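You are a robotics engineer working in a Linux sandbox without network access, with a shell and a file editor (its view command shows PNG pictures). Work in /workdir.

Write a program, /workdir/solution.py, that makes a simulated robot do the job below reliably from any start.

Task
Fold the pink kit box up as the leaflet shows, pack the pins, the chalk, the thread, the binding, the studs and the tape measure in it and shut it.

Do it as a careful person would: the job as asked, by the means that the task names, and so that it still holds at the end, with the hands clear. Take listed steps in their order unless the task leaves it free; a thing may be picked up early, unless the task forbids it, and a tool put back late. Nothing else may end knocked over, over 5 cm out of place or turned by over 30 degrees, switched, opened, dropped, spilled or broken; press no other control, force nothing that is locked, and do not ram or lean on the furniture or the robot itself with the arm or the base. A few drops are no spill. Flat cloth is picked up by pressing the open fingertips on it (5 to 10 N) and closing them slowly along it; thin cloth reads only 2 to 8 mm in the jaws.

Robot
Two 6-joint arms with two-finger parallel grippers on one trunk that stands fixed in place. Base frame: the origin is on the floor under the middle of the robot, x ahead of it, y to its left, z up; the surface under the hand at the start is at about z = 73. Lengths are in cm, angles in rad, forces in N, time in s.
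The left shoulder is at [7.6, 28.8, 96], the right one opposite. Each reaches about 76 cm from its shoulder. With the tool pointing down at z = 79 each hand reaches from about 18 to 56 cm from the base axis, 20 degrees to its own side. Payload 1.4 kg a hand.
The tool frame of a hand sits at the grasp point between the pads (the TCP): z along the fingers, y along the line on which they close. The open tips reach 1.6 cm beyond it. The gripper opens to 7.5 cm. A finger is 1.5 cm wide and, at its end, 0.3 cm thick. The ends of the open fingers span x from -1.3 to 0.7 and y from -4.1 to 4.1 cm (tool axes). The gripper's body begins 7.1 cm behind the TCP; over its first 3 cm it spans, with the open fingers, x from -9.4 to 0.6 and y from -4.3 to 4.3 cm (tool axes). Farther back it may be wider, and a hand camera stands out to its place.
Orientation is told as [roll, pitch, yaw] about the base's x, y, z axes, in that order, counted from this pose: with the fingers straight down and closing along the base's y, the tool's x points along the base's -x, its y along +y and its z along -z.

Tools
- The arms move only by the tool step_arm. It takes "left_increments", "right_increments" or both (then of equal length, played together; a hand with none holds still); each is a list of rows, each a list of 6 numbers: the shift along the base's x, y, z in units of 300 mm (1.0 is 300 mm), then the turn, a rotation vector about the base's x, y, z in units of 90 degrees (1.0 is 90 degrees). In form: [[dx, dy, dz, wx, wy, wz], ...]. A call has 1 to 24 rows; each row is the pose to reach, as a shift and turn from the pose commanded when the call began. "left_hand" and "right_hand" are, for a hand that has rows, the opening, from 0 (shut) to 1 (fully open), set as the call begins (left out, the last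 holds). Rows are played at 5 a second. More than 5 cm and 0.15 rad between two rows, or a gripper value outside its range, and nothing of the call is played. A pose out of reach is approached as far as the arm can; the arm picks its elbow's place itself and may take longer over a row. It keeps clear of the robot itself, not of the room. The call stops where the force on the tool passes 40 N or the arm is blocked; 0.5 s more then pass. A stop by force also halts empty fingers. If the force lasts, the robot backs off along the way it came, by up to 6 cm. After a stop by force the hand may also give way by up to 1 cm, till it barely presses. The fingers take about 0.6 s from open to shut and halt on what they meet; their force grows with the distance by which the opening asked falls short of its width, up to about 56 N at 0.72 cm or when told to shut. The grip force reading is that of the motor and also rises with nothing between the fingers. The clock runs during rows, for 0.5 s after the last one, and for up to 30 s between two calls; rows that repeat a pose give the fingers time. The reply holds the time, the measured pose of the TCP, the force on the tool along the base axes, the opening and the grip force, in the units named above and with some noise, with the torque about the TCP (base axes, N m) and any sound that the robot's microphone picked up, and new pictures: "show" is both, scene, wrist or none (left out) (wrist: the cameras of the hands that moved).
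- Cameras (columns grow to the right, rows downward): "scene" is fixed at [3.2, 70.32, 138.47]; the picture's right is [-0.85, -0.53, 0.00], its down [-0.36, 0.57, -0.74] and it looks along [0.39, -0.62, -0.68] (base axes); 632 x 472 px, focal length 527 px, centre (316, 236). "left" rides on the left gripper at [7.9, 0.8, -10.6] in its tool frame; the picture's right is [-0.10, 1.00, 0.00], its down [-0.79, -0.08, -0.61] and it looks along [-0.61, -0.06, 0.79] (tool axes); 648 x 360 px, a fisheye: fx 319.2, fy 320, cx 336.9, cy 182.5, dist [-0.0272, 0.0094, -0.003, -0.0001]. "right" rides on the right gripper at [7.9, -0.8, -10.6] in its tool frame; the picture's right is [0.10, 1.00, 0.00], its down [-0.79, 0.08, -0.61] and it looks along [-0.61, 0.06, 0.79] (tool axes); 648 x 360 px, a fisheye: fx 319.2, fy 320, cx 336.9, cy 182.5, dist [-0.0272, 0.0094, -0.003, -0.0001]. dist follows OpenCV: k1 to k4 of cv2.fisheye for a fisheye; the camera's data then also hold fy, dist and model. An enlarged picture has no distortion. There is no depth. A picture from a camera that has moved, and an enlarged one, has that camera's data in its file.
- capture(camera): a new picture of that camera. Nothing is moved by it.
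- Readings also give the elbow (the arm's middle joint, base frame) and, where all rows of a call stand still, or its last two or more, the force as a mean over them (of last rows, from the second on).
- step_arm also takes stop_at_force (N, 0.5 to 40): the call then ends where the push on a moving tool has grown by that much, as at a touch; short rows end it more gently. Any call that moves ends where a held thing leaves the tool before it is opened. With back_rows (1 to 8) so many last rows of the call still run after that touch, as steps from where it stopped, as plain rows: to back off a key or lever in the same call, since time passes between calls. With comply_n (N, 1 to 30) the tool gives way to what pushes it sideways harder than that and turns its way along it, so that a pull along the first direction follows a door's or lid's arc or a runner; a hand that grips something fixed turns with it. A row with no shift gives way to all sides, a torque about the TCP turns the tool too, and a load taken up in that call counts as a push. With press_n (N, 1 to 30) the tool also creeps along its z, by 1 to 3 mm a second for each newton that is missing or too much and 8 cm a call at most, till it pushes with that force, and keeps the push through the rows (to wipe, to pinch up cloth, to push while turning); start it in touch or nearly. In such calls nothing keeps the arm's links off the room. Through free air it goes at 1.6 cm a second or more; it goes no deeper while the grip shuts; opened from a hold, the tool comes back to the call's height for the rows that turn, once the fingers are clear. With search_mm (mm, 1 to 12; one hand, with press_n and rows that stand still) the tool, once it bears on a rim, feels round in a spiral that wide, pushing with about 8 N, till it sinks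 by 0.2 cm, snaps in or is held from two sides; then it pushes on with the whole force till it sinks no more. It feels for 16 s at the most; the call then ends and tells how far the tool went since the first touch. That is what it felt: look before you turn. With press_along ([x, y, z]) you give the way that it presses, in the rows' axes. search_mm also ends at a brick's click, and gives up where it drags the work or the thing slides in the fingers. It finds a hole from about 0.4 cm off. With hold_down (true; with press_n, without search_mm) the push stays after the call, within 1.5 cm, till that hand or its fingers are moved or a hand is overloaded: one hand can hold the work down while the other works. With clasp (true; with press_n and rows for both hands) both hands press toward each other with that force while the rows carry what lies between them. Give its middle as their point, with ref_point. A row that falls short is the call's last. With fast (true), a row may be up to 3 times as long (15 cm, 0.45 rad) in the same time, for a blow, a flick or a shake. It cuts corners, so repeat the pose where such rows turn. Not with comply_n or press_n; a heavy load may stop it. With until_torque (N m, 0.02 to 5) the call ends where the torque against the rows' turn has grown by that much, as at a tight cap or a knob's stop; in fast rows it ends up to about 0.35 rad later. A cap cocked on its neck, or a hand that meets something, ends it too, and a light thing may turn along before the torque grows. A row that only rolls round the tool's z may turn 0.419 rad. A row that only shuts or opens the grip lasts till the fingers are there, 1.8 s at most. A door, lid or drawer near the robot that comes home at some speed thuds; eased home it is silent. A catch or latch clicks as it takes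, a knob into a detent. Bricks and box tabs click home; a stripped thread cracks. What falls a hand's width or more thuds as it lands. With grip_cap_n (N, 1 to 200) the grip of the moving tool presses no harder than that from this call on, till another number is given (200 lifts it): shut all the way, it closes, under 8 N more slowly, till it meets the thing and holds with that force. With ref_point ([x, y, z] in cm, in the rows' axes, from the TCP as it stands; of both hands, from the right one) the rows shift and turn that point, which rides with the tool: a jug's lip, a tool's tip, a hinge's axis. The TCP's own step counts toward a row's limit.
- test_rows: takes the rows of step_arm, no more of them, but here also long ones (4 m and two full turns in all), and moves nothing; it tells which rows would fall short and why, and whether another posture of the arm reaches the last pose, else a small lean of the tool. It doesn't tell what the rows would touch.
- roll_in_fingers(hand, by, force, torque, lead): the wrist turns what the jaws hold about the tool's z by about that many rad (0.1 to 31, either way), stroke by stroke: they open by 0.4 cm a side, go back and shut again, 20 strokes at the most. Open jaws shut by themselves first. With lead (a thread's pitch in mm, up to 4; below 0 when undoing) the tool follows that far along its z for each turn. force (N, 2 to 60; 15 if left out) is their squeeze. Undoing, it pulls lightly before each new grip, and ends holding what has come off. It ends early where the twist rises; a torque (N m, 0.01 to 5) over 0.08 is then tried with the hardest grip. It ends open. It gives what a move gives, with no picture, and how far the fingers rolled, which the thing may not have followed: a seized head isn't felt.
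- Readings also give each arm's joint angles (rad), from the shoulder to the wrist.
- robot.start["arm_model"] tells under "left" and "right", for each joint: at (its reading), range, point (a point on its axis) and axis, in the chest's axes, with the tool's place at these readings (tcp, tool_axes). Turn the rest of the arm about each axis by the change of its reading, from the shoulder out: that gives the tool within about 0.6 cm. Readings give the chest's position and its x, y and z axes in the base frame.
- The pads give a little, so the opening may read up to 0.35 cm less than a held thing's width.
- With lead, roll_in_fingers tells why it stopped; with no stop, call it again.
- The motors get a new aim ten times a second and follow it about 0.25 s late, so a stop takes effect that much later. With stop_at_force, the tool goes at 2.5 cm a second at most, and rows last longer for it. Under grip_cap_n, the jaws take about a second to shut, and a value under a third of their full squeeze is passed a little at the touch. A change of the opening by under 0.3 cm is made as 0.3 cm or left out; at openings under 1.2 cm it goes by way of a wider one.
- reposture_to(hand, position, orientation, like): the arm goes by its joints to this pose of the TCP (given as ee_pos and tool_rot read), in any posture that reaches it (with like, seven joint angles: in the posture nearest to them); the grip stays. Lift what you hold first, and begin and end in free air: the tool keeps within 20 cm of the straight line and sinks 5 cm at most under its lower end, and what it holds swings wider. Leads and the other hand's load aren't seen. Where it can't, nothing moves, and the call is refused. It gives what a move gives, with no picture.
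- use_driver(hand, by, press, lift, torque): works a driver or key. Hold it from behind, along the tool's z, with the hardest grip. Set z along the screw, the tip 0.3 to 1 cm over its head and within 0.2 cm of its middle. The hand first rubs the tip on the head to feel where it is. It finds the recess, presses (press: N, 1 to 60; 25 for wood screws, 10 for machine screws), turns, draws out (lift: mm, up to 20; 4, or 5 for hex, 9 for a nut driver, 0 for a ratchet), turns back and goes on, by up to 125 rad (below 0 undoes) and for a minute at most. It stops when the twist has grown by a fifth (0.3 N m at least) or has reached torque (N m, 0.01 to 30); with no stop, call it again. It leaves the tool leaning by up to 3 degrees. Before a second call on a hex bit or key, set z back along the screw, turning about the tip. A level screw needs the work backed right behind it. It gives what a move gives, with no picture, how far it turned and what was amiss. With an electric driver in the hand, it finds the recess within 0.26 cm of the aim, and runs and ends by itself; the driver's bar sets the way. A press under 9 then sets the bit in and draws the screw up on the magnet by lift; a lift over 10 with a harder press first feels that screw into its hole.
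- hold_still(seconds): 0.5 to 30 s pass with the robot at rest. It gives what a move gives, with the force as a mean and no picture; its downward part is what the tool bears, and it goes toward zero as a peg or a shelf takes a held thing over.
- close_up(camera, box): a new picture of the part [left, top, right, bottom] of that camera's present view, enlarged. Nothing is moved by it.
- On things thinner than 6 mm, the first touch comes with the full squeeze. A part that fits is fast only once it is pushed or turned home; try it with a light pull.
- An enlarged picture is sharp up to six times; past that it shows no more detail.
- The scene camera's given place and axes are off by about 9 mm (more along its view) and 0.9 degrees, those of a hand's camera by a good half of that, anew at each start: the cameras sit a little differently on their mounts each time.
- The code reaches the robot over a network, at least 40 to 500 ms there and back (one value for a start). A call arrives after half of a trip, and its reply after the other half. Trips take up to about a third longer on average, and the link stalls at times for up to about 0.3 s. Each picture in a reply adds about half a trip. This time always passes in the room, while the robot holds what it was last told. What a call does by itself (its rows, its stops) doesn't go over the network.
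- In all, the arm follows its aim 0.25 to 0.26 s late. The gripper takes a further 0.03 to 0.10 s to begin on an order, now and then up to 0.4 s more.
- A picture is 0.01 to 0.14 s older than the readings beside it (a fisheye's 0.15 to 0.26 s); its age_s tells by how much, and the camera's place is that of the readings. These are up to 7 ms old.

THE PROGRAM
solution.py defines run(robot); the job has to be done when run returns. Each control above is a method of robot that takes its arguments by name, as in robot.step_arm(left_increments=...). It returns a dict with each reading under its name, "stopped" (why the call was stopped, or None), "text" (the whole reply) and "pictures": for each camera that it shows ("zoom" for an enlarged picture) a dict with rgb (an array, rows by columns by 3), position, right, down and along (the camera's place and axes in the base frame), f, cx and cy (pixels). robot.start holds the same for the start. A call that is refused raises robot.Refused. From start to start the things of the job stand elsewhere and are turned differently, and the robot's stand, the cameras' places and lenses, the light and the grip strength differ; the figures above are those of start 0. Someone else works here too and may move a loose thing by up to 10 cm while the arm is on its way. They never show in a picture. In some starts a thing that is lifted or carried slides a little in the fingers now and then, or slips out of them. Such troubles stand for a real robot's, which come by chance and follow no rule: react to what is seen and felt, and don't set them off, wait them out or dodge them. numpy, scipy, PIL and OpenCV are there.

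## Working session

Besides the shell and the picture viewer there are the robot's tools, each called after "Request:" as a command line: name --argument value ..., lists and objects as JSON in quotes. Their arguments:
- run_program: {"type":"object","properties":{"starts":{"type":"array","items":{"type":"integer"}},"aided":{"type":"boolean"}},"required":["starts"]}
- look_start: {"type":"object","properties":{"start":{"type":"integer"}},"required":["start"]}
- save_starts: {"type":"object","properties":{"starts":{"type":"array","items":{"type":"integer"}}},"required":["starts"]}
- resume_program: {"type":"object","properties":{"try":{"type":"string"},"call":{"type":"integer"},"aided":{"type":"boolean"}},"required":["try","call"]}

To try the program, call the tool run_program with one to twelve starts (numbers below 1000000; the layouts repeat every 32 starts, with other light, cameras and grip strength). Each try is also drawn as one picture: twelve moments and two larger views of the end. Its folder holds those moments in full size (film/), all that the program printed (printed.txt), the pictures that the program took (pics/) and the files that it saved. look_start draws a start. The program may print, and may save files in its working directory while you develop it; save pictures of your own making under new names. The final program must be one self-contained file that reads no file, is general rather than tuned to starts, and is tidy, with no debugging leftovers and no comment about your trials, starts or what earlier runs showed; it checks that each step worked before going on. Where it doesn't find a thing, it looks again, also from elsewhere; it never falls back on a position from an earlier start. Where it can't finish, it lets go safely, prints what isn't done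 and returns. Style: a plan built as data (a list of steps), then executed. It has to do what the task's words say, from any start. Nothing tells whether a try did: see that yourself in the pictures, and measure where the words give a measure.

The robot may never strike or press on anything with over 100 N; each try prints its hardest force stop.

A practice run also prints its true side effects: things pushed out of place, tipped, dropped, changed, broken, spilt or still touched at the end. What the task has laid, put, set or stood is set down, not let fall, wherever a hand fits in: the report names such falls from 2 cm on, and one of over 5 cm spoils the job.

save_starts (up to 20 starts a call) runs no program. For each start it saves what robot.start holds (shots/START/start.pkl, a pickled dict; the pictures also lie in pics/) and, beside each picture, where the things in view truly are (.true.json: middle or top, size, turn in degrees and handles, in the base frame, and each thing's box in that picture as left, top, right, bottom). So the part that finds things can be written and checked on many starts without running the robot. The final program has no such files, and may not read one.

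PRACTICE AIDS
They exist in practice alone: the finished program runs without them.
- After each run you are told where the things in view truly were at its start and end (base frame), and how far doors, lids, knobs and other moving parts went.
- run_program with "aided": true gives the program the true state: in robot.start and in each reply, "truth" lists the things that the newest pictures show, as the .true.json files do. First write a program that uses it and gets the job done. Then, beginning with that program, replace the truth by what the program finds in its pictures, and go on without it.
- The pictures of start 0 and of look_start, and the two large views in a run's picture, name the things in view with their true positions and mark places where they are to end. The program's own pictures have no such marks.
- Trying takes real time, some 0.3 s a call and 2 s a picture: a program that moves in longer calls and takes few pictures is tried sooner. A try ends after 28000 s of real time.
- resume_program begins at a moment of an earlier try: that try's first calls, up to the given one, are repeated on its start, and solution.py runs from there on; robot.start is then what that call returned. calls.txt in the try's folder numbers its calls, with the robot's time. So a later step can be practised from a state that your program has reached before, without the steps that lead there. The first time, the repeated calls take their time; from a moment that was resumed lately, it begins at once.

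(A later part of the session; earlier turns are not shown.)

```bash
cd /workdir; cat src/a_base.py src/b_box.py
```

```text
"""Fold the pink kit box, pack the six things into it and shut it.

Lengths are in cm, forces in N, and angles in degrees except for the arms' joints.
A pose is a 4 x 4 matrix; most functions also take stacks of them.
"""
import re
from dataclasses import dataclass, field, replace
from functools import lru_cache, reduce
from itertools import product

import cv2
import numpy as np
from scipy import ndimage, sparse
from scipy.optimize import least_squares
from scipy.sparse.csgraph import dijkstra
from scipy.spatial.transform import Rotation

TABLE = 73.0
HANDS = ('left', 'right')
SIGN = {'left': 1, 'right': -1}
OTHER = {'left': 'right', 'right': 'left'}
X, Y, UP = np.eye(3)


class Trouble(Exception):
    """A step went wrong and has to be looked at again."""


# ---------------------------------------------------------------- geometry

def dot(a, b):
    return np.einsum('...i,...i->...', a, b)


def norm(v):
    return np.sqrt(dot(v, v))


def unit(v):
    return v / (norm(v)[..., None] + 1e-12)


def polar(angle):
    return np.stack([np.cos(np.radians(angle)), np.sin(np.radians(angle))], -1)


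def wrap(angle):
    return (angle + 180) % 360 - 180


def turned(rotvec):
    return Rotation.from_rotvec(rotvec).as_matrix()


def rot(axis, angle):
    return turned(np.radians(angle) * np.asarray(axis, float))


def pose(place, axes):
    place, axes = np.asarray(place, float), np.asarray(axes, float)
    result = np.zeros(np.broadcast_shapes(place.shape[:-1], axes.shape[:-2]) + (4, 4))
    result[..., :3, :3], result[..., :3, 3], result[..., 3, 3] = axes, place, 1
    return result


def axes_of(z, x):
    """Axes with the given z, and with x as near as it can be to the given one."""
    z = unit(np.asarray(z, float))
    x = unit(x - z * dot(x, z)[..., None])
    return np.stack([x, np.cross(z, x), z], -1)


def lying(spot):
    """The pose of something that lies on the table at (x, y, yaw)."""
    spot = np.asarray(spot, float)
    (c, s), zero = np.moveaxis(polar(spot[..., 2]), -1, 0), 0 * spot[..., 0]
    return pose(np.stack([spot[..., 0], spot[..., 1], zero + TABLE], -1),
                axes_of(np.stack([zero, zero, zero + 1], -1), np.stack([c, s, zero], -1)))


def carried(T, points):
    """Points given in the frame T, in the outer frame."""
    return np.asarray(points, float) @ np.swapaxes(T[..., :3, :3], -1, -2) + T[..., None, :3, 3]


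def twisted(T, twist):
    """The pose T shifted by twist[:3] and turned about its own origin by twist[3:]."""
    return pose(T[..., :3, 3] + twist[..., :3], turned(twist[..., 3:]) @ T[..., :3, :3])


def twist_to(start, end):
    turn = end[..., :3, :3] @ np.swapaxes(start[..., :3, :3], -1, -2)
    return np.concatenate([end[..., :3, 3] - start[..., :3, 3], Rotation.from_matrix(turn).as_rotvec()], -1)


# ---------------------------------------------------------------- the arms

SHOULDER = {hand: np.array([6.0, 30.0 * SIGN[hand], 96.0]) for hand in HANDS}
NECK, UPPER, FORE, WRIST, HAND, CRANK = 2.0, 26.4, 25.22, 7.4, 16.65, 4.35
ELBOW_BEND = 0.24
TIP = 1.6
JAWS = 7.5
LIMITS = np.array([[-2.58, 3.02], [-1.536, 2.059], [0.36, 3.054], [-1.536, 1.536], [0.035, 3.107], [-2.059, 2.059]]).T
STIFFNESS = np.array([8000, 8000, 8000, 1000, 1000, 1000.0])
FRICTION = np.radians([0.13, 0.33, 0.3, 0.25, 0.2, 0.28])
LINK_MASS = np.array([1.47, 0.98, 0.47, 0.4, 0.75])
MAX_LEAN = 8.3
FINGERS_DOWN = np.diag([-1.0, 1.0, -1.0])

# Balls (x, y, z, radius) in the tool frame that wrap the open gripper, its wrist and its camera.
BALLS = np.array([(x, s * y, z, r) for s in (1, -1) for x, y, z, r in (
    (0, 4, 0.4, 1.6), (-1, 4, -3, 2.5), (-0.8, 4.7, -5.9, 2.8), (-4.6, 4.4, -4.8, 2.7), (-7.9, 4.95, -6.65, 2.5))]
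    + [(-CRANK, 0, -9, 4.5), (-CRANK, 0, -13, 3.3), (-CRANK, 0, -HAND, 3.4),
       (8.6, 0.8, -12.4, 2.2), (4.8, 0, -12.4, 1.7), (1, 0, -13, 1.8)])
BEAM_MIDDLE, BEAM_HALF = np.array([0, 0, 82.8]), np.array([15.4, 43, 3])


def joints(hand, T):
    """The joint angles that put the tool at T; out of reach, the elbow's lies beyond its limit."""
    x, z = T[..., :3, 0], T[..., :3, 2]
    wrist = T[..., :3, 3] - HAND * z - CRANK * x - SHOULDER[hand]
    ahead = unit(wrist * (1, 1, 0))
    across = np.cross(UP, ahead)
    sideways = dot(z, across)
    link = unit(z - across * sideways[..., None])
    end = wrist - WRIST * link
    out, up = dot(end, ahead) - NECK, end[..., 2]
    span = np.hypot(out, up) + 1e-9
    upper = np.arctan2(up, out) + np.arccos(np.clip((UPPER ** 2 + span ** 2 - FORE ** 2) / (2 * UPPER * span), -1, 1))
    fore = np.arctan2(up - UPPER * np.sin(upper), out - UPPER * np.cos(upper))
    pitch = np.arctan2(link[..., 2], dot(link, ahead))
    pitch = np.where(pitch > 1.6, pitch - 2 * np.pi, pitch)
    x0 = np.cross(across, link)
    return np.stack([-SIGN[hand] * np.arctan2(ahead[..., 1], ahead[..., 0]), np.pi / 2 - upper,
                     ELBOW_BEND + upper - fore, fore - pitch - ELBOW_BEND,
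                     np.pi / 2 + SIGN[hand] * np.arcsin(np.clip(sideways, -1, 1)),
                     -SIGN[hand] * np.arctan2(dot(x, np.cross(z, x0)), dot(x, x0))], -1)


def chain(hand, q):
    """The tool's pose, and a point and the axis of each joint, at the joint angles q."""
    s, q = SIGN[hand], np.moveaxis(q, -1, 0)[..., None]
    ahead = X * np.cos(q[0]) - s * Y * np.sin(q[0])
    across = np.cross(UP, ahead)
    pitches = np.pi / 2 - np.cumsum([q[1], q[2] - ELBOW_BEND, q[3] + ELBOW_BEND], 0)
    upper, fore, link = ahead * np.cos(pitches) + UP * np.sin(pitches)
    points = SHOULDER[hand] + np.cumsum([0 * ahead, NECK * ahead, UPPER * upper, FORE * fore, WRIST * link, 0 * ahead], 0)
    z = link * np.sin(q[4]) - s * across * np.cos(q[4])
    x0 = np.cross(across, link)
    x = x0 * np.cos(q[5]) - s * np.cross(z, x0) * np.sin(q[5])
    axes = [0 * ahead - s * UP, across, across, across, -s * x0, -s * z]
    return pose(points[5] + HAND * z + CRANK * x, axes_of(z, x)), np.stack(list(points), -2), np.stack(axes, -2)


def leaned(hand, q, point, force):
    """The joint angles to command so that the soft arm, held at q, presses with this force at this point."""
    T, points, axes = chain(hand, q)
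    give = dot(np.cross(axes, point[..., None, :] - points), force[..., None, :]) / STIFFNESS
    shift = norm(chain(hand, q + give)[0][..., :3, 3] - T[..., :3, 3])
    return q + give * np.minimum(1, MAX_LEAN / (shift + 1e-9))[..., None]


def balls(hand, T):
    return carried(T, BALLS[:, :3] * (1, SIGN[hand], 1))


def box_distance(offsets):
    return norm(np.maximum(offsets, 0)) + np.minimum(reduce(np.maximum, np.moveaxis(offsets, -1, 0)), 0)


def trunk_gap(hand, T):
    """The gap between the gripper and the robot's beam and shoulders."""
    at = balls(hand, T)
    beam = box_distance(abs(at - BEAM_MIDDLE) - BEAM_HALF)
    shoulder = box_distance(np.stack([np.hypot(at[..., 0] - 7, abs(at[..., 1]) - 30) - 5.8, abs(at[..., 2] - 96) - 10], -1))
    return (np.minimum(beam, shoulder) - BALLS[:, 3]).min(-1)


def joint_room(q):
    return np.minimum(q - LIMITS[0], LIMITS[1] - q).min(-1)


ARM_RADII = np.r_[BALLS[:, 3], np.full(14, 3.6)]


def arm_balls(hand, T):
    """The middles of the balls that wrap the whole arm; their sizes are ARM_RADII."""
    points = chain(hand, joints(hand, T))[1]
    stops = np.r_[np.linspace(1.1, 1.85, 6), np.linspace(2, 3, 7), 3.5]
    return np.concatenate([balls(hand, T), np.maximum(0, 1 - abs(stops[:, None] - np.arange(6))) @ points], -2)


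def arms_gap(hand, T, other_T):
    """The gap between one arm with its tool at T and the other with its tool at other_T."""
    own, other = arm_balls(hand, T), arm_balls(OTHER[hand], other_T)
    return (norm(own[..., None, :] - other[..., None, :, :]) - ARM_RADII[:, None] - ARM_RADII).min((-1, -2))


@lru_cache
def gripper_skin(width):
    """Points (x, y, z, radius) on the gripper, opened this wide, from 2.5 cm above its tips on."""
    skin = []
    for height in (3, 4, 5, 5.8, 6.65, 7.8):
        back = np.interp(height, (1.05, 3.25, 5.2, 6.2, 6.65), (-1.35, -3.35, -5.35, -7.35, -9.4))
        skin += [(x, s * (width / 2 + y), TIP - height, 0) for x in np.linspace(back, 0.6, int((0.6 - back) / 1.6) + 2)
                 for s in (1, -1) for y in (0, 0.25 + 0.344 * min(height, 6.7))]
    skin += [(x, y, TIP - h, 0) for x in np.linspace(-9.4, 0.6, 7) for y in np.linspace(-4.4, 4.4, 5) for h in (8.4, 10.3)]
    skin += [(-CRANK, 0, TIP - h, 3) for h in (13, 16, 19, 22)] + [(x, 0, -12.2, 1) for x in (0, 1.5, 3, 4.5, 6)]
    return np.array(skin + [(8.3, 0, -12, 2.6)])


# ---------------------------------------------------------------- the box

CARD = 0.3
HALF_LENGTH, HALF_WIDTH = 10.65, 8.16
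WALL, TOP, INNER, LID, FLAP = 4.82, 0.66, 4.62, 15.24, 3.92


@dataclass(frozen=True)
class Panel:
    """A panel of the flat blank. Its frame has the floor's middle as origin and y toward the lid."""
    parent: str
    hinge: tuple
    outward: tuple
    outline: tuple

    @property
    def length(self):
        return ((np.array(self.outline) - self.hinge) @ self.outward).max()

    @property
    def breadth(self):
        """Half the length of the edge that lies opposite the hinge."""
        corners = np.array(self.outline) - self.hinge
        return abs(corners[corners @ self.outward > self.length - 0.01] @ self.outward[::-1]).min()


def cut_blank():
    def both(*half):
        return half + tuple((-x, y) for x, y in half[::-1])

    blank = {
        'floor': Panel('', (0, 0), (0, 0), both((10.65, -8.16), (10.65, 8.16))),
        'front wall': Panel('floor', (0, -8.16), (0, -1), both((10.75, -12.98), (10.75, -8.16))),
        'wall top': Panel('front wall', (0, -12.98), (0, -1), both((10.35, -13.64), (10.35, -12.98))),
        'inner wall': Panel('wall top', (0, -13.64), (0, -1), both((10.15, -18.26), (10.35, -13.64))),
        'back wall': Panel('floor', (0, 8.16), (0, 1), both((10.68, 8.16), (10.68, 12.98))),
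        'lid': Panel('back wall', (0, 12.98), (0, 1), both((10.2, 12.98), (10.2, 28.22))),
        'lid flap': Panel('lid', (0, 28.22), (0, 1), both((9.72, 28.22), (8.58, 32.14)))}
    for s, side in ((-1, 'left '), (1, 'right ')):
        for name, parent, hinge, outward, outline in (
                ('side', 'floor', (10.65, 0), (1, 0), ((10.65, -7.82), (15.47, -7.82), (15.47, 7.82), (10.65, 7.82))),
                ('front ear', side + 'side', (13.1, -7.82), (0, -1),
                 ((10.93, -7.82), (10.93, -13.8), (14.35, -13.8), (15.29, -11.75), (15.29, -7.82))),
                ('back ear', side + 'side', (13.1, 7.82), (0, 1),
                 ((10.93, 7.82), (15.28, 7.82), (15.28, 11.35), (14.28, 13.33), (10.93, 13.33))),
                ('wing', 'lid', (10.2, 22), (1, 0), ((10.2, 13.4), (11.79, 14.12), (12.61, 15.04), (13.41, 16.27),
                                                     (14.22, 17.96), (14.22, 25.95), (10.2, 27.53)))):
            blank[side + name] = Panel(parent, (s * hinge[0], hinge[1]), (s * outward[0], outward[1]),
                                       tuple((s * x, y) for x, y in outline[::s]))
    return blank


BLANK = cut_blank()
PANELS = list(BLANK)
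CREASES = PANELS[1:]


def rides_on(panel, crease):
    return bool(panel) and (panel == crease or rides_on(BLANK[panel].parent, crease))


RIDES = np.array([[rides_on(panel, crease) for crease in CREASES] for panel in PANELS])


def solid(name):
    """A panel's faces (normal, offset, whether it is a bare cut) and points with directions along its rims."""
    creases = [p for n, p in BLANK.items() if p.parent and name in (n, p.parent)]
    faces, rims = [(*UP, CARD / 2, 0), (*-UP, CARD / 2, 0)], []
    corners = np.array(BLANK[name].outline)
    for a, b in zip(corners, np.roll(corners, -1, 0)):
        along, count = unit(b - a), int(norm(b - a) / 0.6)
        normal = np.array([along[1], -along[0]])
        cut = all(abs((a - p.hinge) @ p.outward) + abs((b - p.hinge) @ p.outward) > 0.01 for p in creases)
        faces.append((*normal, 0, normal @ a, cut))
        rims += [(PANELS.index(name), *a + (b - a) * (k + 0.5) / count, z, *along, 0)
                 for k in range(count) for z in (CARD / 2, -CARD / 2)]
    return np.array(faces), np.array(rims)


FACES = [solid(name)[0] for name in PANELS]
RIMS = np.concatenate([solid(name)[1] for name in PANELS])
RIM_PANEL = RIMS[:, 0].astype(int)


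def fold(angles):
    """The pose of each panel in the box's frame, whose origin is on the table."""
    frames = {'floor': pose(UP * CARD / 2, np.eye(3))}
    for name in CREASES:
        panel = BLANK[name]
        turn, hinge = rot(np.cross((*panel.outward, 0), UP), angles[name]), np.array((*panel.hinge, 0))
        frames[name] = frames[panel.parent] @ pose(hinge - turn @ hinge, turn)
    return np.array(list(frames.values()))


def rim_points(frames, chosen=slice(None)):
    T = frames[RIM_PANEL[chosen]]
    return dot(T[:, :3, :3], RIMS[chosen, None, 1:4]) + T[:, :3, 3]


def hits_pink(frames, origin, rays):
    """Whether each ray first meets a printed face of the card, rather than a cut edge or nothing."""
    depth, pink = np.full(len(rays), np.inf), np.zeros(len(rays), bool)
    for T, faces in zip(frames, FACES):
        normals = faces[:, :3] @ T[:3, :3].T
        rate = rays @ normals.T + 1e-12
        reach = (faces[:, 3] - normals @ (origin - T[:3, 3])) / rate
        entries = np.where(rate < 0, reach, -np.inf)
        near = entries.max(1)
        hit = (near < np.where(rate < 0, np.inf, reach).min(1)) & (near > 0) & (near < depth)
        depth[hit], pink[hit] = near[hit], faces[entries[hit].argmax(1), 4] == 0
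    return pink


def card_gap(frames, points, skip=()):
    """How far points are from the nearest panel."""
    gaps = []
    for T, name in zip(frames, PANELS):
        if name not in skip:
            low, high = np.min(BLANK[name].outline, 0), np.max(BLANK[name].outline, 0)
            local = (points - T[:3, 3]) @ T[:3, :3]
            gaps.append(box_distance(abs(local - (*(low + high) / 2, 0)) - (*(high - low) / 2, CARD / 2)))
    return np.min(gaps, 0, initial=np.inf)


def body_gap(poses, angles, width, skip=()):
    """The gap between the gripper's body, at poses in the box's frame, and the table or the box folded like this."""
    skin = gripper_skin(width)
    points = carried(poses, skin[:, :3])
    return (np.minimum(card_gap(fold(angles), points, skip), points[..., 2]) - skin[:, 3]).min(-1)


def rise(angles, crease):
    """The angle between the table and a panel, counting the creases between it and the floor."""
    return angles[crease] + rise(angles, BLANK[crease].parent) if crease in angles else 0
```

```bash
cd /workdir; cat src/c_eye.py src/d_belief.py src/e_room.py
```

```text
# ---------------------------------------------------------------- pictures

@dataclass(frozen=True)
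class View:
    """A picture. Its camera's pose has right, down and along as axes."""
    camera: str
    rgb: np.ndarray
    at: np.ndarray
    focal: np.ndarray
    centre: np.ndarray
    fisheye: np.ndarray

    @classmethod
    def of(cls, camera, picture):
        axes = np.stack([picture[key] for key in ('right', 'down', 'along')], -1)
        return cls(camera, picture['rgb'], pose(picture['position'], Rotation.from_matrix(axes).as_matrix()),
                   np.array([picture['f'], picture.get('fy', picture['f'])]), np.array([picture['cx'], picture['cy']]),
                   np.array(picture['dist'] if picture.get('model') == 'fisheye' else []))

    @property
    def origin(self):
        return self.at[:3, 3]

    def project(self, points):
        local = (points - self.origin) @ self.at[:3, :3]
        if len(self.fisheye):
            radius = norm(local[..., :2]) + 1e-9
            angle = np.arctan2(radius, local[..., 2])
            scale = np.where(angle < 1.02, angle * np.polyval([*self.fisheye[::-1], 1], angle ** 2), 10) / radius
        else:
            scale = 1 / np.maximum(local[..., 2], 1e-3)
        return self.centre + self.focal * local[..., :2] * scale[..., None]

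    def shows(self, pixels):
        return ((pixels > 3) & (pixels < np.array(self.rgb.shape[1::-1]) - 4)).all(-1)

    def slopes(self, points, normals):
        """How fast the points' pixels move along the normals when the points move."""
        moved = self.project(points[:, None] + 0.01 * np.eye(3)) - self.project(points)[:, None]
        return dot(moved, normals[:, None]) / 0.01

    def normals(self, points, along, toward):
        """The pixels of points on edges, and the edges' normals in the picture, on the side of toward."""
        pixels = self.project(points)
        normals = unit(self.project(points + 0.05 * along) - pixels)[:, ::-1] * (1, -1)
        return pixels, normals * np.sign(dot(self.project(points + 0.05 * toward) - pixels, normals))[:, None]

    def cover(self, middles, radii):
        """A mask of the pixels that these balls cover."""
        mask = np.zeros(self.rgb.shape[:2], np.uint8)
        for pixel, middle, radius in zip(self.project(middles), middles, radii):
            if abs(pixel).max() < 3000:
                size = self.focal[0] * radius / max(norm(middle - self.origin), radius)
                cv2.circle(mask, tuple(int(v) for v in pixel), int(size), 1, -1)
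        return mask > 0


def sample(image, pixels):
    return ndimage.map_coordinates(image, [pixels[..., 1], pixels[..., 0]], order=1, cval=np.nan)


def log_colour(rgb):
    """Per pixel: log(red / green), log(blue / green) and the log of the brightest channel."""
    logs = np.log(cv2.GaussianBlur(rgb.astype(np.float32), (0, 0), 0.7) + 6)
    return logs[..., 0] - logs[..., 1], logs[..., 2] - logs[..., 1], logs.max(-1)


def pinkness(rgb):
    """1 on the card's printed faces, 0 on other things, and NaN on the dark gripper and board."""
    red, blue, bright = log_colour(rgb)
    card = (red > 0.26) & (red < 0.7) & (abs(blue) < 0.14) & (bright > 4.6)
    red0, blue0 = (min(np.median(red[card]), 0.45), np.median(blue[card])) if card.sum() > 800 else (0.38, -0.01)
    red, blue = red - red0, blue - blue0
    pink = np.clip(np.minimum.reduce([1 + red / 0.28, 1 + blue / 0.32, (0.85 - red) / 0.3, (0.5 - blue) / 0.3]), 0, 1)
    dark = ndimage.binary_opening((bright < 4.65) & (pink < 0.5) & (blue > -0.2), np.ones((9, 9)))
    return np.where(ndimage.binary_dilation(dark, np.ones((7, 7))), np.nan, pink).astype(np.float32)


def find_falls(image, pixels, normals, reach):
    """Along each normal, within its reach: where the image falls, whether it does, and whether that is in view."""
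    steps = np.arange(-np.ceil(reach.max(initial=1)) - 2, np.ceil(reach.max(initial=1)) + 2.1, 0.5)
    lines = pixels[:, None] + normals[:, None] * steps[:, None]
    values = np.mean([sample(image, lines + k * normals[:, None, ::-1] * (1, -1)) for k in (-2, 0, 2)], 0)
    windows = np.lib.stride_tricks.sliding_window_view(values, 9, 1)
    falls = windows[..., :3].mean(-1) - windows[..., -3:].mean(-1)
    in_view = np.isfinite(falls[:, falls.shape[1] // 2])
    away = abs(steps[4:-4]) / reach[:, None]
    falls = np.where(away <= 1, np.nan_to_num(falls), 0)
    rows, best = np.arange(len(pixels)), (falls * (1 - 0.4 * away ** 2)).argmax(1)
    window = np.nan_to_num(windows[rows, best])
    high, low = window[:, :2].mean(1, keepdims=True), window[:, -2:].mean(1, keepdims=True)
    offsets = steps[best] - 0.25 + 0.5 * np.clip((window - low) / (high - low + 1e-6), 0, 1).sum(1)
    return offsets, falls[rows, best] > 0.4, in_view


def card_edges(view, frames):
    """The rim points at which pink should meet something else: which, where, their pixels and normals."""
    chosen = np.flatnonzero(view.shows(view.project(rim_points(frames))))
    points = rim_points(frames, chosen)
    along = dot(frames[RIM_PANEL[chosen], :3, :3], RIMS[chosen, None, 4:])
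    rays = unit(points - view.origin)
    across = np.cross(rays, along)
    beside = rays + np.array([0.4, 2, -0.4, -2])[:, None, None] * unit(across) / view.focal[0]
    pink = hits_pink(frames, view.origin, beside.reshape(-1, 3)).reshape(4, -1)
    keep = (pink[0] == pink[1]) & (pink[2] == pink[3]) & (pink[0] != pink[2]) & (norm(across) > 0.25)
    outward = unit(across) * np.where(pink[0], -1, 1)[:, None]
    return (chosen[keep], points[keep], *view.normals(points[keep], along[keep], outward[keep]))


# ---------------------------------------------------------------- the estimate

def finger_outline():
    """Points, directions and outward sides along the open fingers' edges, as the hand's camera sees them."""
    outer = np.array([(0.6, 0.27, 1.6), (0.6, 0.5, 0.6), (0.6, 0.6, -0.7), (0.6, 1.28, -2.4), (0.6, 2.17, -4.4)])
    inner = np.array([(-0.64, 0.07, 1.6), (-1.34, 0.02, 0.55), (-2.3, 0.06, -0.5), (-3.35, 0.15, -1.65), (-4.6, 0.25, -2.9)])
    rows = [np.array([a + (b - a) * t + Y * JAWS / 2, unit(b - a), Y * side]) * (1, s, 1)
            for s in (1, -1) for line, side in ((outer, 1), (inner, -1))
            for a, b in zip(line, line[1:]) for t in (0.2, 0.5, 0.8)]
    return np.moveaxis(rows, 1, 0)


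def state_layout():
    """Where each unknown lies in the state, and how uncertain it is at first."""
    spreads = {'scene': [0.8] * 3 + [0.015] * 3, 'box': [0.0] * (3 + len(CREASES))}
    for hand in HANDS:
        offsets, sags, base = [0.035] * 6, [0.001, 0.002, 0.005, 0.005], [0.4] * 3 + [0.012] * 2
        spreads[hand] = offsets + sags + base + [0.006] * 3 + [0.003] * 6
        spreads[hand, 'mount'] = [0.5] * 3 + [0.008] * 3
    ends = np.cumsum([len(s) for s in spreads.values()])
    return {key: np.arange(end - len(s), end) for (key, s), end in zip(spreads.items(), ends)}, np.concatenate(list(spreads.values()))


SLOT, FIRST_SPREAD = state_layout()
FIRST_GUESS = np.zeros(len(FIRST_SPREAD))
FIRST_GUESS[[SLOT[hand][6:10] for hand in HANDS]] = 0.001, 0.001, 0.011, 0.011
FINGER_OUTLINE = finger_outline()


def arm_errors(hand, T, about):
    """The twist (rows) about a point that each unknown of an arm (columns) gives to its tool.

    The unknowns: joint offsets, sag under the arm's weight, the base's shift and tilt, link lengths, joint play.
    """
    tool, points, axes = chain(hand, joints(hand, T))
    turns = np.concatenate([np.cross(axes, about - points), axes], -1)
    links = np.diff(points[1:5], axis=0)
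    masses = np.r_[points[1:4] + links / 2, points[4] + np.outer((2, 8), tool[:3, 2])]
    loads = np.triu(dot(axes[1:5, None], np.cross(masses - points[1:5, None], -UP))) @ LINK_MASS * 0.0981
    tilts = np.c_[np.cross([X, Y], about - points[0]), [X, Y]]
    return np.r_[turns, turns[1:5] * loads[:, None], np.eye(3, 6), tilts, links @ np.eye(3, 6), turns].T


@dataclass
class Belief:
    """A Kalman filter over the errors of both arms and all cameras, the box's place and its creases' angles."""
    x: np.ndarray = field(default_factory=FIRST_GUESS.copy)
    P: np.ndarray = field(default_factory=lambda: np.diag(FIRST_SPREAD ** 2))

    def copy(self):
        return Belief(self.x.copy(), self.P.copy())

    @property
    def spot(self):
        return self.x[SLOT['box'][:3]]

    @property
    def angles(self):
        return dict(zip(CREASES, self.x[SLOT['box'][3:]]))

    def frames(self):
        return lying(self.spot) @ fold(self.angles)

    def reset(self, slots, values, spreads):
        self.x[slots] = values
        self.P[slots], self.P[:, slots] = 0, 0
        self.P[slots, slots] = np.square(spreads)

    def expect(self, angles, spread=6):
        self.reset(SLOT['box'][[3 + CREASES.index(crease) for crease in angles]], list(angles.values()), spread)

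    def expect_spot(self, spot, shift=1.0, turn=3.0):
        self.reset(SLOT['box'][:3], spot, (shift, shift, turn))

    def loosen(self, shift, turn, bend):
        slots = SLOT['box']
        self.P[slots, slots] += np.square([shift, shift, turn] + [bend] * len(CREASES))

    def arm_moved(self, hand, travel):
        """The play in the joints changes as they travel."""
        slots, kept = SLOT[hand][-6:], np.exp(-travel / 0.6)
        self.x[slots] *= kept
        self.P[slots] *= kept
        self.P[:, slots] *= kept
        self.P[slots, slots] += (1 - kept ** 2) * FIRST_SPREAD[slots] ** 2

    def true_tool(self, hand, read):
        return twisted(read, arm_errors(hand, read, read[:3, 3]) @ self.x[SLOT[hand]])

    def read_tool(self, hand, true):
        """What the arm reads when its tool truly is at this pose."""
        read = true
        for _ in range(2):
            read = twisted(true, -arm_errors(hand, read, read[:3, 3]) @ self.x[SLOT[hand]])
        return read

    def camera_errors(self, view, tool):
        """The twist of a camera about its own place, as a linear map of the state."""
        errors = np.zeros((6, len(self.x)))
        if view.camera == 'scene':
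            errors[:, SLOT['scene']] = np.eye(6)
        else:
            errors[:, SLOT[view.camera]] = arm_errors(view.camera, tool, view.origin)
            errors[:, SLOT[view.camera, 'mount']] = np.kron(np.eye(2), tool[:3, :3])
        return errors

    def true_view(self, view, tool):
        return replace(view, at=twisted(view.at, self.camera_errors(view, tool) @ self.x))

    def absorb(self, image, predict, mapping, noise, widest=40):
        """Fit the state to edges in an image, from coarse to fine; return how many agree, and of how many in view.

        predict() gives the edges' pixels, normals and slopes by the quantities that mapping draws from the state.
        """
        start, gain = self.x.copy(), self.P @ mapping.T
        prior = mapping @ gain
        for shrink in (1, 0.6, 0.35, 0.2, 0.1, 0, 0):
            pixels, normals, slopes, blur = predict()
            reach = np.maximum(3, shrink * np.minimum(3.5 * np.sqrt(dot(slopes @ prior, slopes)), widest))
            offsets, found, in_view = find_falls(image, pixels, normals, reach)
            wanted, misses, scale = offsets + slopes @ (mapping @ (self.x - start)), offsets, np.hypot(blur, reach / 3)
            for _ in range(4):
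                weights = found / (1 + (misses / scale) ** 2) / (noise * scale) ** 2
                information = slopes.T * weights @ slopes
                blend = np.linalg.inv(np.eye(len(prior)) + information @ prior)
                pull = blend @ (slopes.T * weights @ wanted)
                misses = wanted - slopes @ (prior @ pull)
            self.x = start + gain @ pull
        self.P = self.P - gain @ blend @ information @ gain.T
        self.P = (self.P + self.P.T) / 2
        return int((found & in_view & (abs(misses) < 1.5 * scale)).sum()), int(in_view.sum())

    def see_fingers(self, view, tool):
        """Learn from the open fingers how a hand's camera sits on its mount."""
        slots, seat = SLOT[view.camera, 'mount'], np.linalg.inv(tool) @ view.at
        points = FINGER_OUTLINE[0]

        def predict():
            mounted = replace(view, at=twisted(seat, self.x[slots]))
            pixels, normals = mounted.normals(*FINGER_OUTLINE)
            slopes = mounted.slopes(points, normals)
            return pixels, normals, -np.c_[slopes, np.cross(points - mounted.origin, slopes)], 0

        darkness = np.clip((135 - cv2.GaussianBlur(view.rgb.max(-1).astype(np.float32), (0, 0), 0.7)) / 65, 0, 1)
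        return self.absorb(darkness, predict, np.eye(len(self.x))[slots], 0.6)

    def see_box(self, view, tool, image):
        """Learn from the card's edges where the box is, how it is folded, and where the camera truly is."""
        errors = self.camera_errors(view, tool)
        hinges = np.array([(*BLANK[name].hinge, 0) for name in CREASES])
        axes = np.cross([(*BLANK[name].outward, 0) for name in CREASES], UP)

        def predict():
            true, frames = replace(view, at=twisted(view.at, errors @ self.x)), self.frames()
            chosen, points, pixels, normals = card_edges(true, frames)
            slopes = true.slopes(points, normals)
            pivots = dot(frames[:, :3, :3], np.r_[[0 * UP], hinges][:, None]) + frames[:, :3, 3]
            turns = dot(frames[:, :3, :3], np.r_[[UP], axes][:, None])
            swings = np.radians(dot(np.cross(turns, points[:, None] - pivots), slopes[:, None]))
            swings[:, 1:] *= RIDES[RIM_PANEL[chosen]]
            by_camera = -np.c_[slopes, np.cross(points - true.origin, slopes)]
            return pixels, normals, np.c_[by_camera, slopes[:, :2], swings], 0.04 * norm(slopes)

        return self.absorb(image, predict, np.r_[errors, np.eye(len(self.x))[SLOT['box']]], 2.0)


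# ---------------------------------------------------------------- the table and what is on it

@dataclass(frozen=True)
class Thing:
    """Something to pack: its size, its colour as log_colour gives it, and its place in the box."""
    size: tuple
    round: bool
    colour: tuple
    slot: tuple


THINGS = {
    'pins': Thing((5.4, 3.6, 1.8), False, (-0.35, 0.53), (-6.3, -3.2)),
    'chalk': Thing((5.0, 4.0, 1.7), False, (0.28, -1.25), (6.1, 3.7)),
    'thread': Thing((5.6, 3.8, 1.9), False, (-0.5, -0.53), (6.2, -3.2)),
    'binding': Thing((5.4, 3.4, 1.8), False, (0.48, 0.55), (-6.4, 3.7)),
    'studs': Thing((4.5, 4.5, 1.8), True, (-0.65, -0.02), (0.0, -3.2)),
    'tape measure': Thing((4.8, 4.8, 1.8), True, (1.15, -0.12), (-0.3, 3.7))}
GREY = np.array([0.08, -0.06])
BOARD = 0.9

CELL, CORNER = 0.5, np.array([-10.0, -70.0])
PLANE = np.stack(np.meshgrid(CORNER[0] + CELL * np.arange(220), CORNER[1] + CELL * np.arange(320), TABLE, indexing='ij'), -1)[:, :, 0]


def painted(polygons):
    """A map of the table's cells that lie in any of these convex polygons."""
    mask = np.zeros(PLANE.shape[:2], np.uint8)
    for polygon in polygons:
        cells = ((np.asarray(polygon)[:, :2] - CORNER) / CELL)[:, ::-1]
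        cv2.fillConvexPoly(mask, cv2.convexHull(np.round(16 * cells).astype(np.int32)), 1, shift=4)
    return mask > 0


def signed_distance(mask):
    return CELL * (ndimage.distance_transform_edt(~mask) - ndimage.distance_transform_edt(mask))


def grown(mask, by):
    """The mask widened by so many cm, or narrowed if that is negative."""
    return signed_distance(mask) <= by if mask.any() else mask


def lookup(chart, points):
    cells = np.moveaxis((points[..., :2] - CORNER) / CELL, -1, 0)
    return ndimage.map_coordinates(chart, cells, order=1, mode='nearest')


def outlines(frames):
    return [carried(T, [(*corner, 0) for corner in BLANK[name].outline]) for T, name in zip(frames, PANELS)]


def likely_spots(view, image, angles, near, count=4):
    """The spots at which the box, folded like this, best matches the pink in a picture."""
    evidence = np.nan_to_num(sample(image, view.project(PLANE)) - 0.5).astype(np.float32)
    middle = np.array(PLANE.shape[:2]) // 2
    matches = []
    for yaw in range(-180, 180, 4):
        shapes = [view.origin + (p - view.origin) * (view.origin[2] - TABLE) / (view.origin[2] - p[:, 2:])
                  for p in outlines(lying((*near, yaw)) @ fold(angles))]
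        shadow = painted([p[:, :2] - near + PLANE[tuple(middle)][:2] for p in shapes]).astype(np.uint8)
        kernel = (shadow - 0.5 * (cv2.dilate(shadow, np.ones((9, 9))) - shadow)).astype(np.float32)
        scores = cv2.filter2D(evidence, -1, kernel, borderType=cv2.BORDER_CONSTANT)
        matches.append((scores.max(), *PLANE[np.unravel_index(scores.argmax(), scores.shape)][:2], yaw))
    spots = []
    for _, *spot in sorted(matches, reverse=True):
        if all(abs(wrap(spot[2] - other[2])) > 20 for other in spots):
            spots.append(np.array(spot))
    return spots[:count]


def thing_corners(thing, spot, foot):
    rim = polar(np.arange(0, 360, 15)) if thing.round else np.array([(1, 1), (1, -1), (-1, -1), (-1, 1)])
    return carried(lying(spot), [(*xy, foot + z) for xy in rim * thing.size[:2] / 2 for z in (0, thing.size[2])])


def find_thing(view, thing, foot_at):
    """Fit a thing to each patch of its colour; a list of (miss in cm, spot, height of its foot)."""
    colours = np.stack(log_colour(view.rgb)[:2], -1) - GREY
    hue = thing.colour - GREY
    mask = (colours @ hue > 0.62 * hue @ hue) & (abs(colours @ (unit(hue)[::-1] * (1, -1))) < 0.17)
    mask = ndimage.binary_opening(mask, np.ones((2, 2)))
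    labels, count = ndimage.label(ndimage.binary_dilation(mask, iterations=3))
    ways, grid, fits = polar(np.arange(0, 360, 10)), PLANE[::2, ::2].reshape(-1, 3) + 2 * UP, []
    grid_pixels = view.project(grid)
    for label in 1 + np.argsort(-np.bincount(labels[mask], minlength=count + 1)[1:])[:3]:
        pixels = np.argwhere(mask & (labels == label))[:, ::-1]
        if len(pixels) < 25 or not view.shows(pixels).all():
            continue
        extents = (pixels @ ways.T).max(0) + 0.7
        place = grid[norm(grid_pixels - (pixels.min(0) + pixels.max(0)) / 2).argmin()]
        foot, scale = foot_at(place), norm(place - view.origin) / view.focal[0]

        def misses(spot):
            return scale * ((view.project(thing_corners(thing, spot, foot)) @ ways.T).max(0) - extents)

        fit = min((least_squares(misses, (*place[:2], yaw), loss='cauchy', f_scale=0.15, x_scale=(1, 1, 20), max_nfev=20)
                   for yaw in ((0,) if thing.round else (0, 45, 90, 135))), key=lambda fit: fit.cost)
        fits.append((abs(fit.fun).mean(), fit.x, foot))
    return sorted(fits, key=lambda fit: fit[0])


class Room:
    """Maps of the table top, of the board on it, and of everything taller."""

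    def __init__(self, sights, frames, places):
        card = painted(outlines(frames))
        wood, other = np.zeros((2, *card.shape), bool)
        for view, hidden in sights:
            bare, cluttered = self.read(view, hidden, card, wood)
            wood, other = wood | bare, other | cluttered
        tray = painted([places] if len(places) else [])
        self.board = grown(grown(~wood & ~grown(card, 0.5) & grown(tray, 8), -2), 2) | grown(tray, 3)
        table = painted([PLANE[wood | self.board | painted(outlines(frames)[:1])]])
        before = np.logical_or.accumulate(table[::-1])[::-1] & ~np.logical_or.accumulate(grown(table, -3))
        tall = grown(grown((other | ~table) & ~wood & ~card & ~before & ~grown(self.board, 1), -1.5), 1.5)
        self.to_edge = -signed_distance(table)
        self.to_board = signed_distance(self.board)
        self.to_tall = signed_distance(tall)

    @staticmethod
    def read(view, hidden, card, known):
        """The cells that one picture shows to be bare table top, and those it shows to be something else."""
        pixels = view.project(PLANE)
        red, blue, bright = (sample(np.where(hidden, np.nan, layer), pixels) for layer in log_colour(view.rgb))
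        seen = (unit(view.origin - PLANE)[..., 2] > 0.4) & (bright > 4.6)
        around = (grown(card, 6) | known) & ~grown(card, 1)
        wooden = seen & around & (red > 0.1) & (red < 0.4) & (blue < -0.18)
        if wooden.sum() < 100:
            return np.zeros_like(card), np.zeros_like(card)
        alike = (abs(red - np.median(red[wooden])) < 0.07) & (abs(blue - np.median(blue[wooden])) < 0.085)
        labels, count = ndimage.label(grown(seen & alike & (np.hypot(*np.gradient(bright)) < 0.12), -1.5))
        areas, beside, old = (np.bincount(labels[mask], minlength=count + 1) for mask in (labels > 0, around, known))
        table = (areas > 0) & ((areas > 2000) & (beside > 50) | (old > areas / 2))
        return grown(table[labels], 2), (bright > 4.6) & ~alike

    def gap(self, middles, radii):
        """The gap between balls and the surroundings, counting the board as high as what is on it."""
        over_board = np.maximum(lookup(self.to_board, middles), middles[..., 2] - TABLE - 2.8)
        return (np.minimum(lookup(self.to_tall, middles), over_board) - radii).min(-1)
```

```bash
cd /workdir; cat src/f_rig.py src/z_dev.py
```

```text
# ---------------------------------------------------------------- moving and looking

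@dataclass(frozen=True)
class Aim:
    """A pose for a tool, and the force with which it is to press there, at a point given in its own frame."""
    pose: np.ndarray
    force: np.ndarray = field(default_factory=lambda: 0 * UP)
    point: np.ndarray = field(default_factory=lambda: TIP * UP)

    def within(self, T):
        return Aim(T @ self.pose, T[..., :3, :3] @ self.force, self.point)

    def shifted(self, by):
        return Aim(pose(self.pose[..., :3, 3] + by, self.pose[..., :3, :3]))

    def backed(self, by):
        return self.shifted(-by * self.pose[..., :3, 2])

    def command(self, hand):
        q = joints(hand, self.pose)
        if not self.force.any():
            return q
        return leaned(hand, q, dot(self.pose[..., :3, :3], self.point[..., None, :]) + self.pose[..., :3, 3], self.force)


def read_pose(reply, hand):
    return pose(reply[hand + '_ee_pos'], Rotation.from_euler('xyz', reply[hand + '_tool_rot']).as_matrix() @ FINGERS_DOWN)


def as_rows(start, poses):
    return (twist_to(start, poses) / ([30] * 3 + [np.pi / 2] * 3)).tolist()


class Arm:
    """What one arm was last told, all in terms of its own readings."""

    def __init__(self, hand, reply):
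        self.hand = hand
        self.drag, self.trim = np.zeros((2, 6))
        self.restart(reply)

    def restart(self, reply):
        self.command = read_pose(reply, self.hand)
        self.aim = Aim(self.command)

    def rows(self, aims, pace, rest):
        """The aims on the way through these, and the poses to command for them, ahead of the joints' friction."""
        path = []
        for start, end in zip([self.aim] + aims, aims):
            step = twist_to(start.pose, end.pose)
            far = np.array([step, twist_to(*(chain(self.hand, aim.command(self.hand))[0] for aim in (start, end)))])
            count = int(np.ceil(max(norm(far[:, :3]).max() / pace, norm(far[:, 3:]).max() / 0.115, 1)))
            path += [Aim(twisted(start.pose, t * step), start.force + t * (end.force - start.force),
                         end.point if end.force.any() else start.point) for t in np.arange(1, count + 1) / count]
        path += path[-1:] * rest
        commands = []
        for aim, change in zip(path, np.diff([joints(self.hand, aim.pose) for aim in [self.aim] + path], axis=0)):
            self.drag = np.clip(self.drag + change / 0.003, -1, 1)
            q = aim.command(self.hand) + FRICTION * self.drag + self.trim
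            commands.append(chain(self.hand, np.clip(q, LIMITS[0] + 0.005, LIMITS[1] - 0.005))[0])
        return path, np.array(commands)


class Rig:
    """The robot together with what is believed about it and the box."""

    def __init__(self, robot):
        self.robot, self.reply = robot, robot.start
        self.arms = {hand: Arm(hand, robot.start) for hand in HANDS}
        self.belief = Belief()
        self.room = None
        self.clicks = 0

    @property
    def frame(self):
        return lying(self.belief.spot)

    def tool(self, hand):
        return self.belief.true_tool(hand, read_pose(self.reply, hand))

    def width(self, hand):
        return self.reply[hand + '_grip_width']

    def call(self, name, **arguments):
        try:
            reply = getattr(self.robot, name)(**arguments)
        except self.robot.Refused as refusal:
            raise Trouble(f'refused: {refusal}')
        if 'left_ee_pos' in reply:
            for hand in HANDS:
                travel = joints(hand, read_pose(reply, hand)) - joints(hand, read_pose(self.reply, hand))
                self.belief.arm_moved(hand, abs(travel).sum())
            self.reply = reply
        self.clicks += len(re.findall('click', reply['text']))
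        return reply

    def wait(self, seconds):
        self.call('hold_still', seconds=seconds)

    def move(self, hand, aims, pace=3.6, width=None, cap=None, rest=1, free=False):
        """Take a tool through aims in the base frame, at so many cm a row. A free move ends without touching."""
        arm = self.arms[hand]
        aims = [replace(aim, pose=self.belief.read_tool(hand, aim.pose)) for aim in aims] or [arm.aim]
        options = {} if width is None else {hand + '_hand': float(np.clip(width / JAWS, 0, 1))}
        options.update({} if cap is None else {'grip_cap_n': cap})
        for _ in range(3):
            aims = self.play(arm, *arm.rows(aims, pace, rest), options)
            if not aims:
                break
        if free:
            arm.trim += 0.5 * np.clip(joints(hand, arm.aim.pose) - joints(hand, read_pose(self.reply, hand)), -0.03, 0.03)

    def play(self, arm, path, commands, options):
        """Send the rows. Card that shifts in the jaws may stop a call; then return the aims that are left."""
        for first in range(0, len(path), 24):
            reply = self.call('step_arm', **{arm.hand + '_increments': as_rows(arm.command, commands[first:first + 24])}, **options)
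            if not reply['stopped'] and 'short' not in reply['text']:
                arm.aim, arm.command = path[first:first + 24][-1], commands[first:first + 24][-1]
                continue
            other = self.arms[OTHER[arm.hand]]
            holding = other.aim
            arm.restart(reply)
            if reply['stopped']:
                other.restart(reply)
            if 'held thing' not in (reply['stopped'] or ''):
                raise Trouble(reply['stopped'] or 'the arm fell short')
            self.play(other, *other.rows([holding], 1.5, 1), {})
            return path[first + int(re.search(r'row (\d+)', reply['stopped']).group(1)) - 1:]
        return []

    def follow(self, hand, aims, **options):
        """As move, with aims in the box's frame."""
        self.move(hand, [aim.within(self.frame) for aim in aims], **options)

    def grip(self, hand, width, cap=None, rest=2):
        self.move(hand, [], width=width, cap=cap, rest=rest)

    def clearances(self, hand, T):
        """For poses of a tool: its gaps to the trunk, the other arm, the table, the box and the surroundings."""
        at = balls(hand, T)
        gaps = [trunk_gap(hand, T) - 0.5, arms_gap(hand, T, self.tool(OTHER[hand])) - 4, (at[..., 2] - BALLS[:, 3]).min(-1) - TABLE]
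        if self.room:
            gaps += [(card_gap(self.belief.frames(), at) - BALLS[:, 3]).min(-1), self.room.gap(at, BALLS[:, 3])]
        return np.array(gaps)

    def fly(self, hand, goal, width=None, floor=0):
        """Take a tool to a pose through free air, by way of higher postures where the direct one is too tight."""
        start, end = joints(hand, self.tool(hand)), joints(hand, goal)

        def raised(q, reach, height):
            ahead = np.array([np.cos(q[0]), -SIGN[hand] * np.sin(q[0]), 0])
            place = SHOULDER[hand] * (1, 1, 0) + reach * ahead + height * UP
            return np.r_[joints(hand, pose(place, axes_of(-UP, -ahead)))[:5], q[5]]

        def lifted(T, height):
            return joints(hand, Aim(T).shifted(height * UP).pose)

        highs = (30, 86), (30, 93), (24, 93), (24, 102)
        detours = [[]] + [[lifted(self.tool(hand), a), lifted(goal, b)] for a, b in ((4, 4), (9, 9))]
        detours += [[raised((start + end) / 2, *high)] for high in highs]
        detours += [[lifted(self.tool(hand), 3), raised(start, *high), raised(end, *high), lifted(goal, 3)] for high in highs]
        best = None
        for detour in detours:
            stops = [start, *detour, end]
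            q = np.concatenate([np.linspace(a, b, int(abs(b - a).max() / 0.07) + 2)[1:] for a, b in zip(stops, stops[1:])])
            path = chain(hand, np.r_[[start], q])[0]
            gaps = self.clearances(hand, path)
            gaps[2] -= floor
            spare = min((gaps.min(1) - np.minimum(gaps[:, [0, -1]].min(1) - 0.3, 2)).min(), 30 * joint_room(q[:-1]).min(initial=1))
            if best is None or spare > best[0]:
                best = spare, path[1:]
            if spare >= 0:
                break
        if best[0] < -1:
            raise Trouble(f'no free way for the {hand} arm')
        self.move(hand, [Aim(T) for T in best[1]], width=width, rest=2)

    def park(self, hand):
        rest = chain(hand, np.array([0.0, -0.2, 1.75, 0.85, np.pi / 2, 0]))[0]
        if norm(twist_to(self.tool(hand), rest)[:3]) > 5:
            self.fly(hand, rest)

    def picture(self, camera):
        """A new picture, the pose read for the tool that carries its camera, and the pixels that the arms hide."""
        view = View.of(camera, self.call('capture', camera=camera)['pictures'][camera])
        tool = None if camera == 'scene' else read_pose(self.reply, camera)
        true = self.belief.true_view(view, tool)
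        hidden = np.any([true.cover(arm_balls(hand, self.tool(hand)), ARM_RADII) for hand in HANDS if hand != camera], 0)
        return view, tool, hidden

    def best_fit(self, guesses, shots):
        """Keep the guess that fits the pictures best, and return the share of the card's edges that agree."""
        images = [np.where(hidden, np.nan, pinkness(view.rgb)) for view, _, hidden in shots]
        counts = np.array([np.sum([guess.see_box(view, tool, image) for (view, tool, _), image in zip(shots, images)], 0)
                           for guess in guesses])
        best = np.argmax(2 * counts[:, 0] - counts[:, 1] + 4 * (np.arange(len(guesses)) == 0))
        self.belief = guesses[best]
        return counts[best, 0] / max(counts[best, 1], 40)

    def search(self, shots):
        """Find the box anywhere in these pictures."""
        guesses = [self.belief.copy()] if self.belief.spot.any() else []
        for view, tool, hidden in shots:
            true, image = self.belief.true_view(view, tool), np.where(hidden, np.nan, pinkness(view.rgb))
            for spot in likely_spots(true, image, self.belief.angles, self.belief.spot[:2] if guesses else np.array([40.0, 0])):
                guesses.append(self.belief.copy())
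                guesses[-1].expect_spot(spot)
        return self.best_fit(guesses, shots)

    def see(self, shots, doubts=()):
        """Measure the box, also trying out other angles (doubts) for some creases. Return how far it had shifted."""
        self.belief.loosen(0.15, 0.4, 0.5)
        before = self.belief.copy()
        guesses = [before.copy() for _ in range(len(doubts) + 1)]
        for guess, doubt in zip(guesses[1:], doubts):
            guess.expect(doubt, 8)
        if self.best_fit(guesses, shots) < 0.65:
            self.belief = before.copy()
            self.belief.loosen(0.5, 1.5, 3)
            if self.search([self.picture('scene')] + [shot for shot in shots if shot[0].camera != 'scene']) < 0.5:
                self.belief = before
                raise Trouble('the box is not to be made out')
        return norm(self.belief.spot[:2] - before.spot[:2]) + 0.25 * abs(wrap(self.belief.spot[2] - before.spot[2]))

    def look(self, *cameras, doubts=()):
        return self.see([self.picture(camera) for camera in cameras], doubts)


# ================================================================ development overlay
import pickle, time, base64, zlib
np.set_printoptions(precision=1, suppress=True, linewidth=200)
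TRUTH, SEEN, LOG = {}, {}, []
DEV = dict(verbose=1, resume=None, stop=None, zoom=())
_call, _see, _best = Rig.call, Rig.see, Rig.best_fit
def short(n): return ''.join(w[0] for w in n.split())
def dev_call(self, name, **kw):
    r = _call(self, name, **kw)
    for t in r.get('truth', []):
        n = t['name'].replace('pink kit box ', '').replace('lid wing', 'wing'); TRUTH[n] = t; SEEN[n] = self.reply['time']
    if 'click' in r['text'] or 'thud' in r['text']: note(self, [l for l in r['text'].split('\n') if 'click' in l or 'thud' in l])
    if name == 'step_arm' and (r['stopped'] or 'short' in r['text']): note(self, 'STOP', r['stopped'], [l[:150] for l in r['text'].split('\n') if 'short' in l])
    return r
def note(rig, *a): print(f"{rig.reply['time']:.0f}", *a, file=open('detail.txt', 'a'))
def dev_best(self, guesses, shots):
    self.share = _best(self, guesses, shots); self.pick = [g is self.belief for g in guesses].index(True), len(guesses); return self.share
def status(rig):
    t = TRUTH.get('pink kit box'); s = rig.belief.spot; o = f'({s[0]:.0f},{s[1]:.0f},{wrap(s[2]):.0f})'
    if t:
        e = s - [*t['centre'][:2], t['yaw']]; e[2] = wrap(e[2]); o += f' e{e}' + (f" tilt{t['tilt']}" if t['tilt'] else '')
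    for n, a in rig.belief.angles.items():
        v = TRUTH.get(n, {}).get('now', np.nan); fresh = SEEN.get(n, -9) > rig.reply['time'] - 3
        if fresh and abs(a - v) > 3.5 or abs(a - rig.told.get(n, 0)) > 3.5 or (fresh and abs(v - rig.told.get(n + '!', 0)) > 3.5):
            o += f" {short(n)}={a:.0f}/{v:.0f}{'' if fresh else '?'}"; rig.told[n] = a
            if fresh: rig.told[n + '!'] = v
    return o
def dev_see(self, shots, doubts=()):
    b = self.belief.copy()
    try: return _see(self, shots, doubts)
    finally:
        note(self, 'see', ''.join(s[0].camera[0] for s in shots), f'{self.share:.2f}', self.pick, status(self))
        LOG.append((self.reply['time'], b, [(replace(v, rgb=cv2.imencode('.png', v.rgb)[1]), t, np.packbits(h)) for v, t, h in shots], doubts, self.belief.copy(), dict(TRUTH), dict(SEEN)))
        pickle.dump([(t, (b.x, b.P), [(v.__dict__, tl, h) for v, tl, h in s], d, (a.x, a.P), T, S) for t, b, s, d, a, T, S in LOG[-1:]][0], open('looks.pkl', 'ab')); LOG.clear()
Rig.call, Rig.see, Rig.best_fit, Rig.told = dev_call, dev_see, dev_best, {}
def peek(rig, tag, *hands, cams=('scene', 'left', 'right')):
    for c in cams: rig.call('capture', camera=c)
    t = TRUTH.get('pink kit box', {})
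    note(rig, ' *', tag, t.get('centre'), t.get('yaw'), t.get('tilt'), ' '.join(f"{short(n)}={v['now']:.0f}" for n, v in TRUTH.items() if 'now' in v and SEEN[n] > rig.reply['time'] - 1.5 and any(k in n for k in DEV.get('only', ('',)))),
         *[f"{h[0]}: F{np.array(rig.reply[h + '_wrist_force'])} w{rig.width(h)} off{(np.linalg.inv(rig.frame)[:3, :3] @ (read_pose(rig.reply, h) - rig.arms[h].aim.pose)[:3, 3])}" for h in hands])
def zoom(rig, name, size=34):
    p = View.of('scene', rig.call('capture', camera='scene')['pictures']['scene']); P = rig.frame[:3, 3] + 4 * UP
    u, v = p.project(P); w = min(315, p.focal[0] * size / 2 / norm(P - p.origin)); h = min(235, w * .75); u, v = np.clip(u, w, 632 - w), np.clip(v, h, 472 - h)
    cv2.imwrite(f"z{rig.reply['time']:05.0f}_{name}.png", rig.call('close_up', camera='scene', box=[int(u - w), int(v - h), int(u + w), int(v + h)])['pictures']['zoom']['rgb'][..., ::-1])
def save(rig, at, plan):
    rig.wait(.5)
    d = dict(at=at, first=plan[0].crease.split()[0], belief=(rig.belief.x, rig.belief.P), room=rig.room.__dict__, things=rig.things, packed=rig.packed, truth=TRUTH, time=rig.reply['time'],
             arms={h: {**a.__dict__, 'aim': a.aim.__dict__} for h, a in rig.arms.items()})
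    pickle.dump(d, open(f"state_{at:02d}_{rig.reply['time']:06.1f}.pkl", 'wb'))
class Stop(BaseException): pass
_prepare, _slide, _execute, _survey, _plan = Site.prepare, Site.slide, execute, Bench.survey, best_plan
def dev_prepare(self, steps):
    at = self.plan.index(steps[0])
    if DEV['stop'] is not None and at >= DEV['stop']: save(self, at, self.plan); raise Stop
    save(self, at, self.plan); way = _prepare(self, steps); c = way.choice
    c = getattr(c, 'section', c); c = (np.round(c.origin, 1).tolist(), c.facing, c.pitch) if isinstance(c, Section) else c if len(str(c)) < 50 else ''
    note(self, '==', at, steps[0], c, f'{self.rate(way, self.frame[None])[0]:.1f}'); return way
def dev_slide(self, handle, path):
    note(self, 'slide', handle.choice and (handle.choice[0], handle.choice[1].section.pitch), path[0], path[-1]); _slide(self, handle, path)
def dev_execute(rig, plan):
    rig.plan = plan; return _execute(rig, plan, DEV['resume']['at'] if DEV['resume'] else 0)
Site.prepare, Site.slide, execute = dev_prepare, dev_slide, dev_execute
def dev_survey(rig):
    d = DEV['resume']
    if not d: _survey(rig); note(rig, 'things', {n: (round(float(norm(s[:2] - TRUTH[n]['centre'][:2])), 1) if n in TRUTH else s) for n, (s, f) in rig.things.items()}); return
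    rig.belief = Belief(*d['belief']); rig.room = Room.__new__(Room); rig.room.__dict__.update(d['room']); rig.things, rig.packed = d['things'], d['packed']; TRUTH.update(d['truth']); SEEN.update(dict.fromkeys(TRUTH, -9))
    for h, a in d['arms'].items(): rig.arms[h].__dict__.update(a, aim=Aim(**a['aim']))
    rig.told.update(rig.belief.angles); rig.told.update({n + '!': a for n, a in rig.belief.angles.items()})
def best_plan(rig):
    d = DEV['resume']; return make_plan(d['first'], OTHER[d['first']]) if d else _plan(rig)
Bench.survey = dev_survey
_run, _print = run, print
def print(*a, **k):
    _print(*a, **k)
    if 'file' not in k: _print(*a, file=open('detail.txt', 'a'))
def run(robot):
    try: _run(robot)
    except Stop: print('stopped')
    print('cpu', round(time.process_time()))
```

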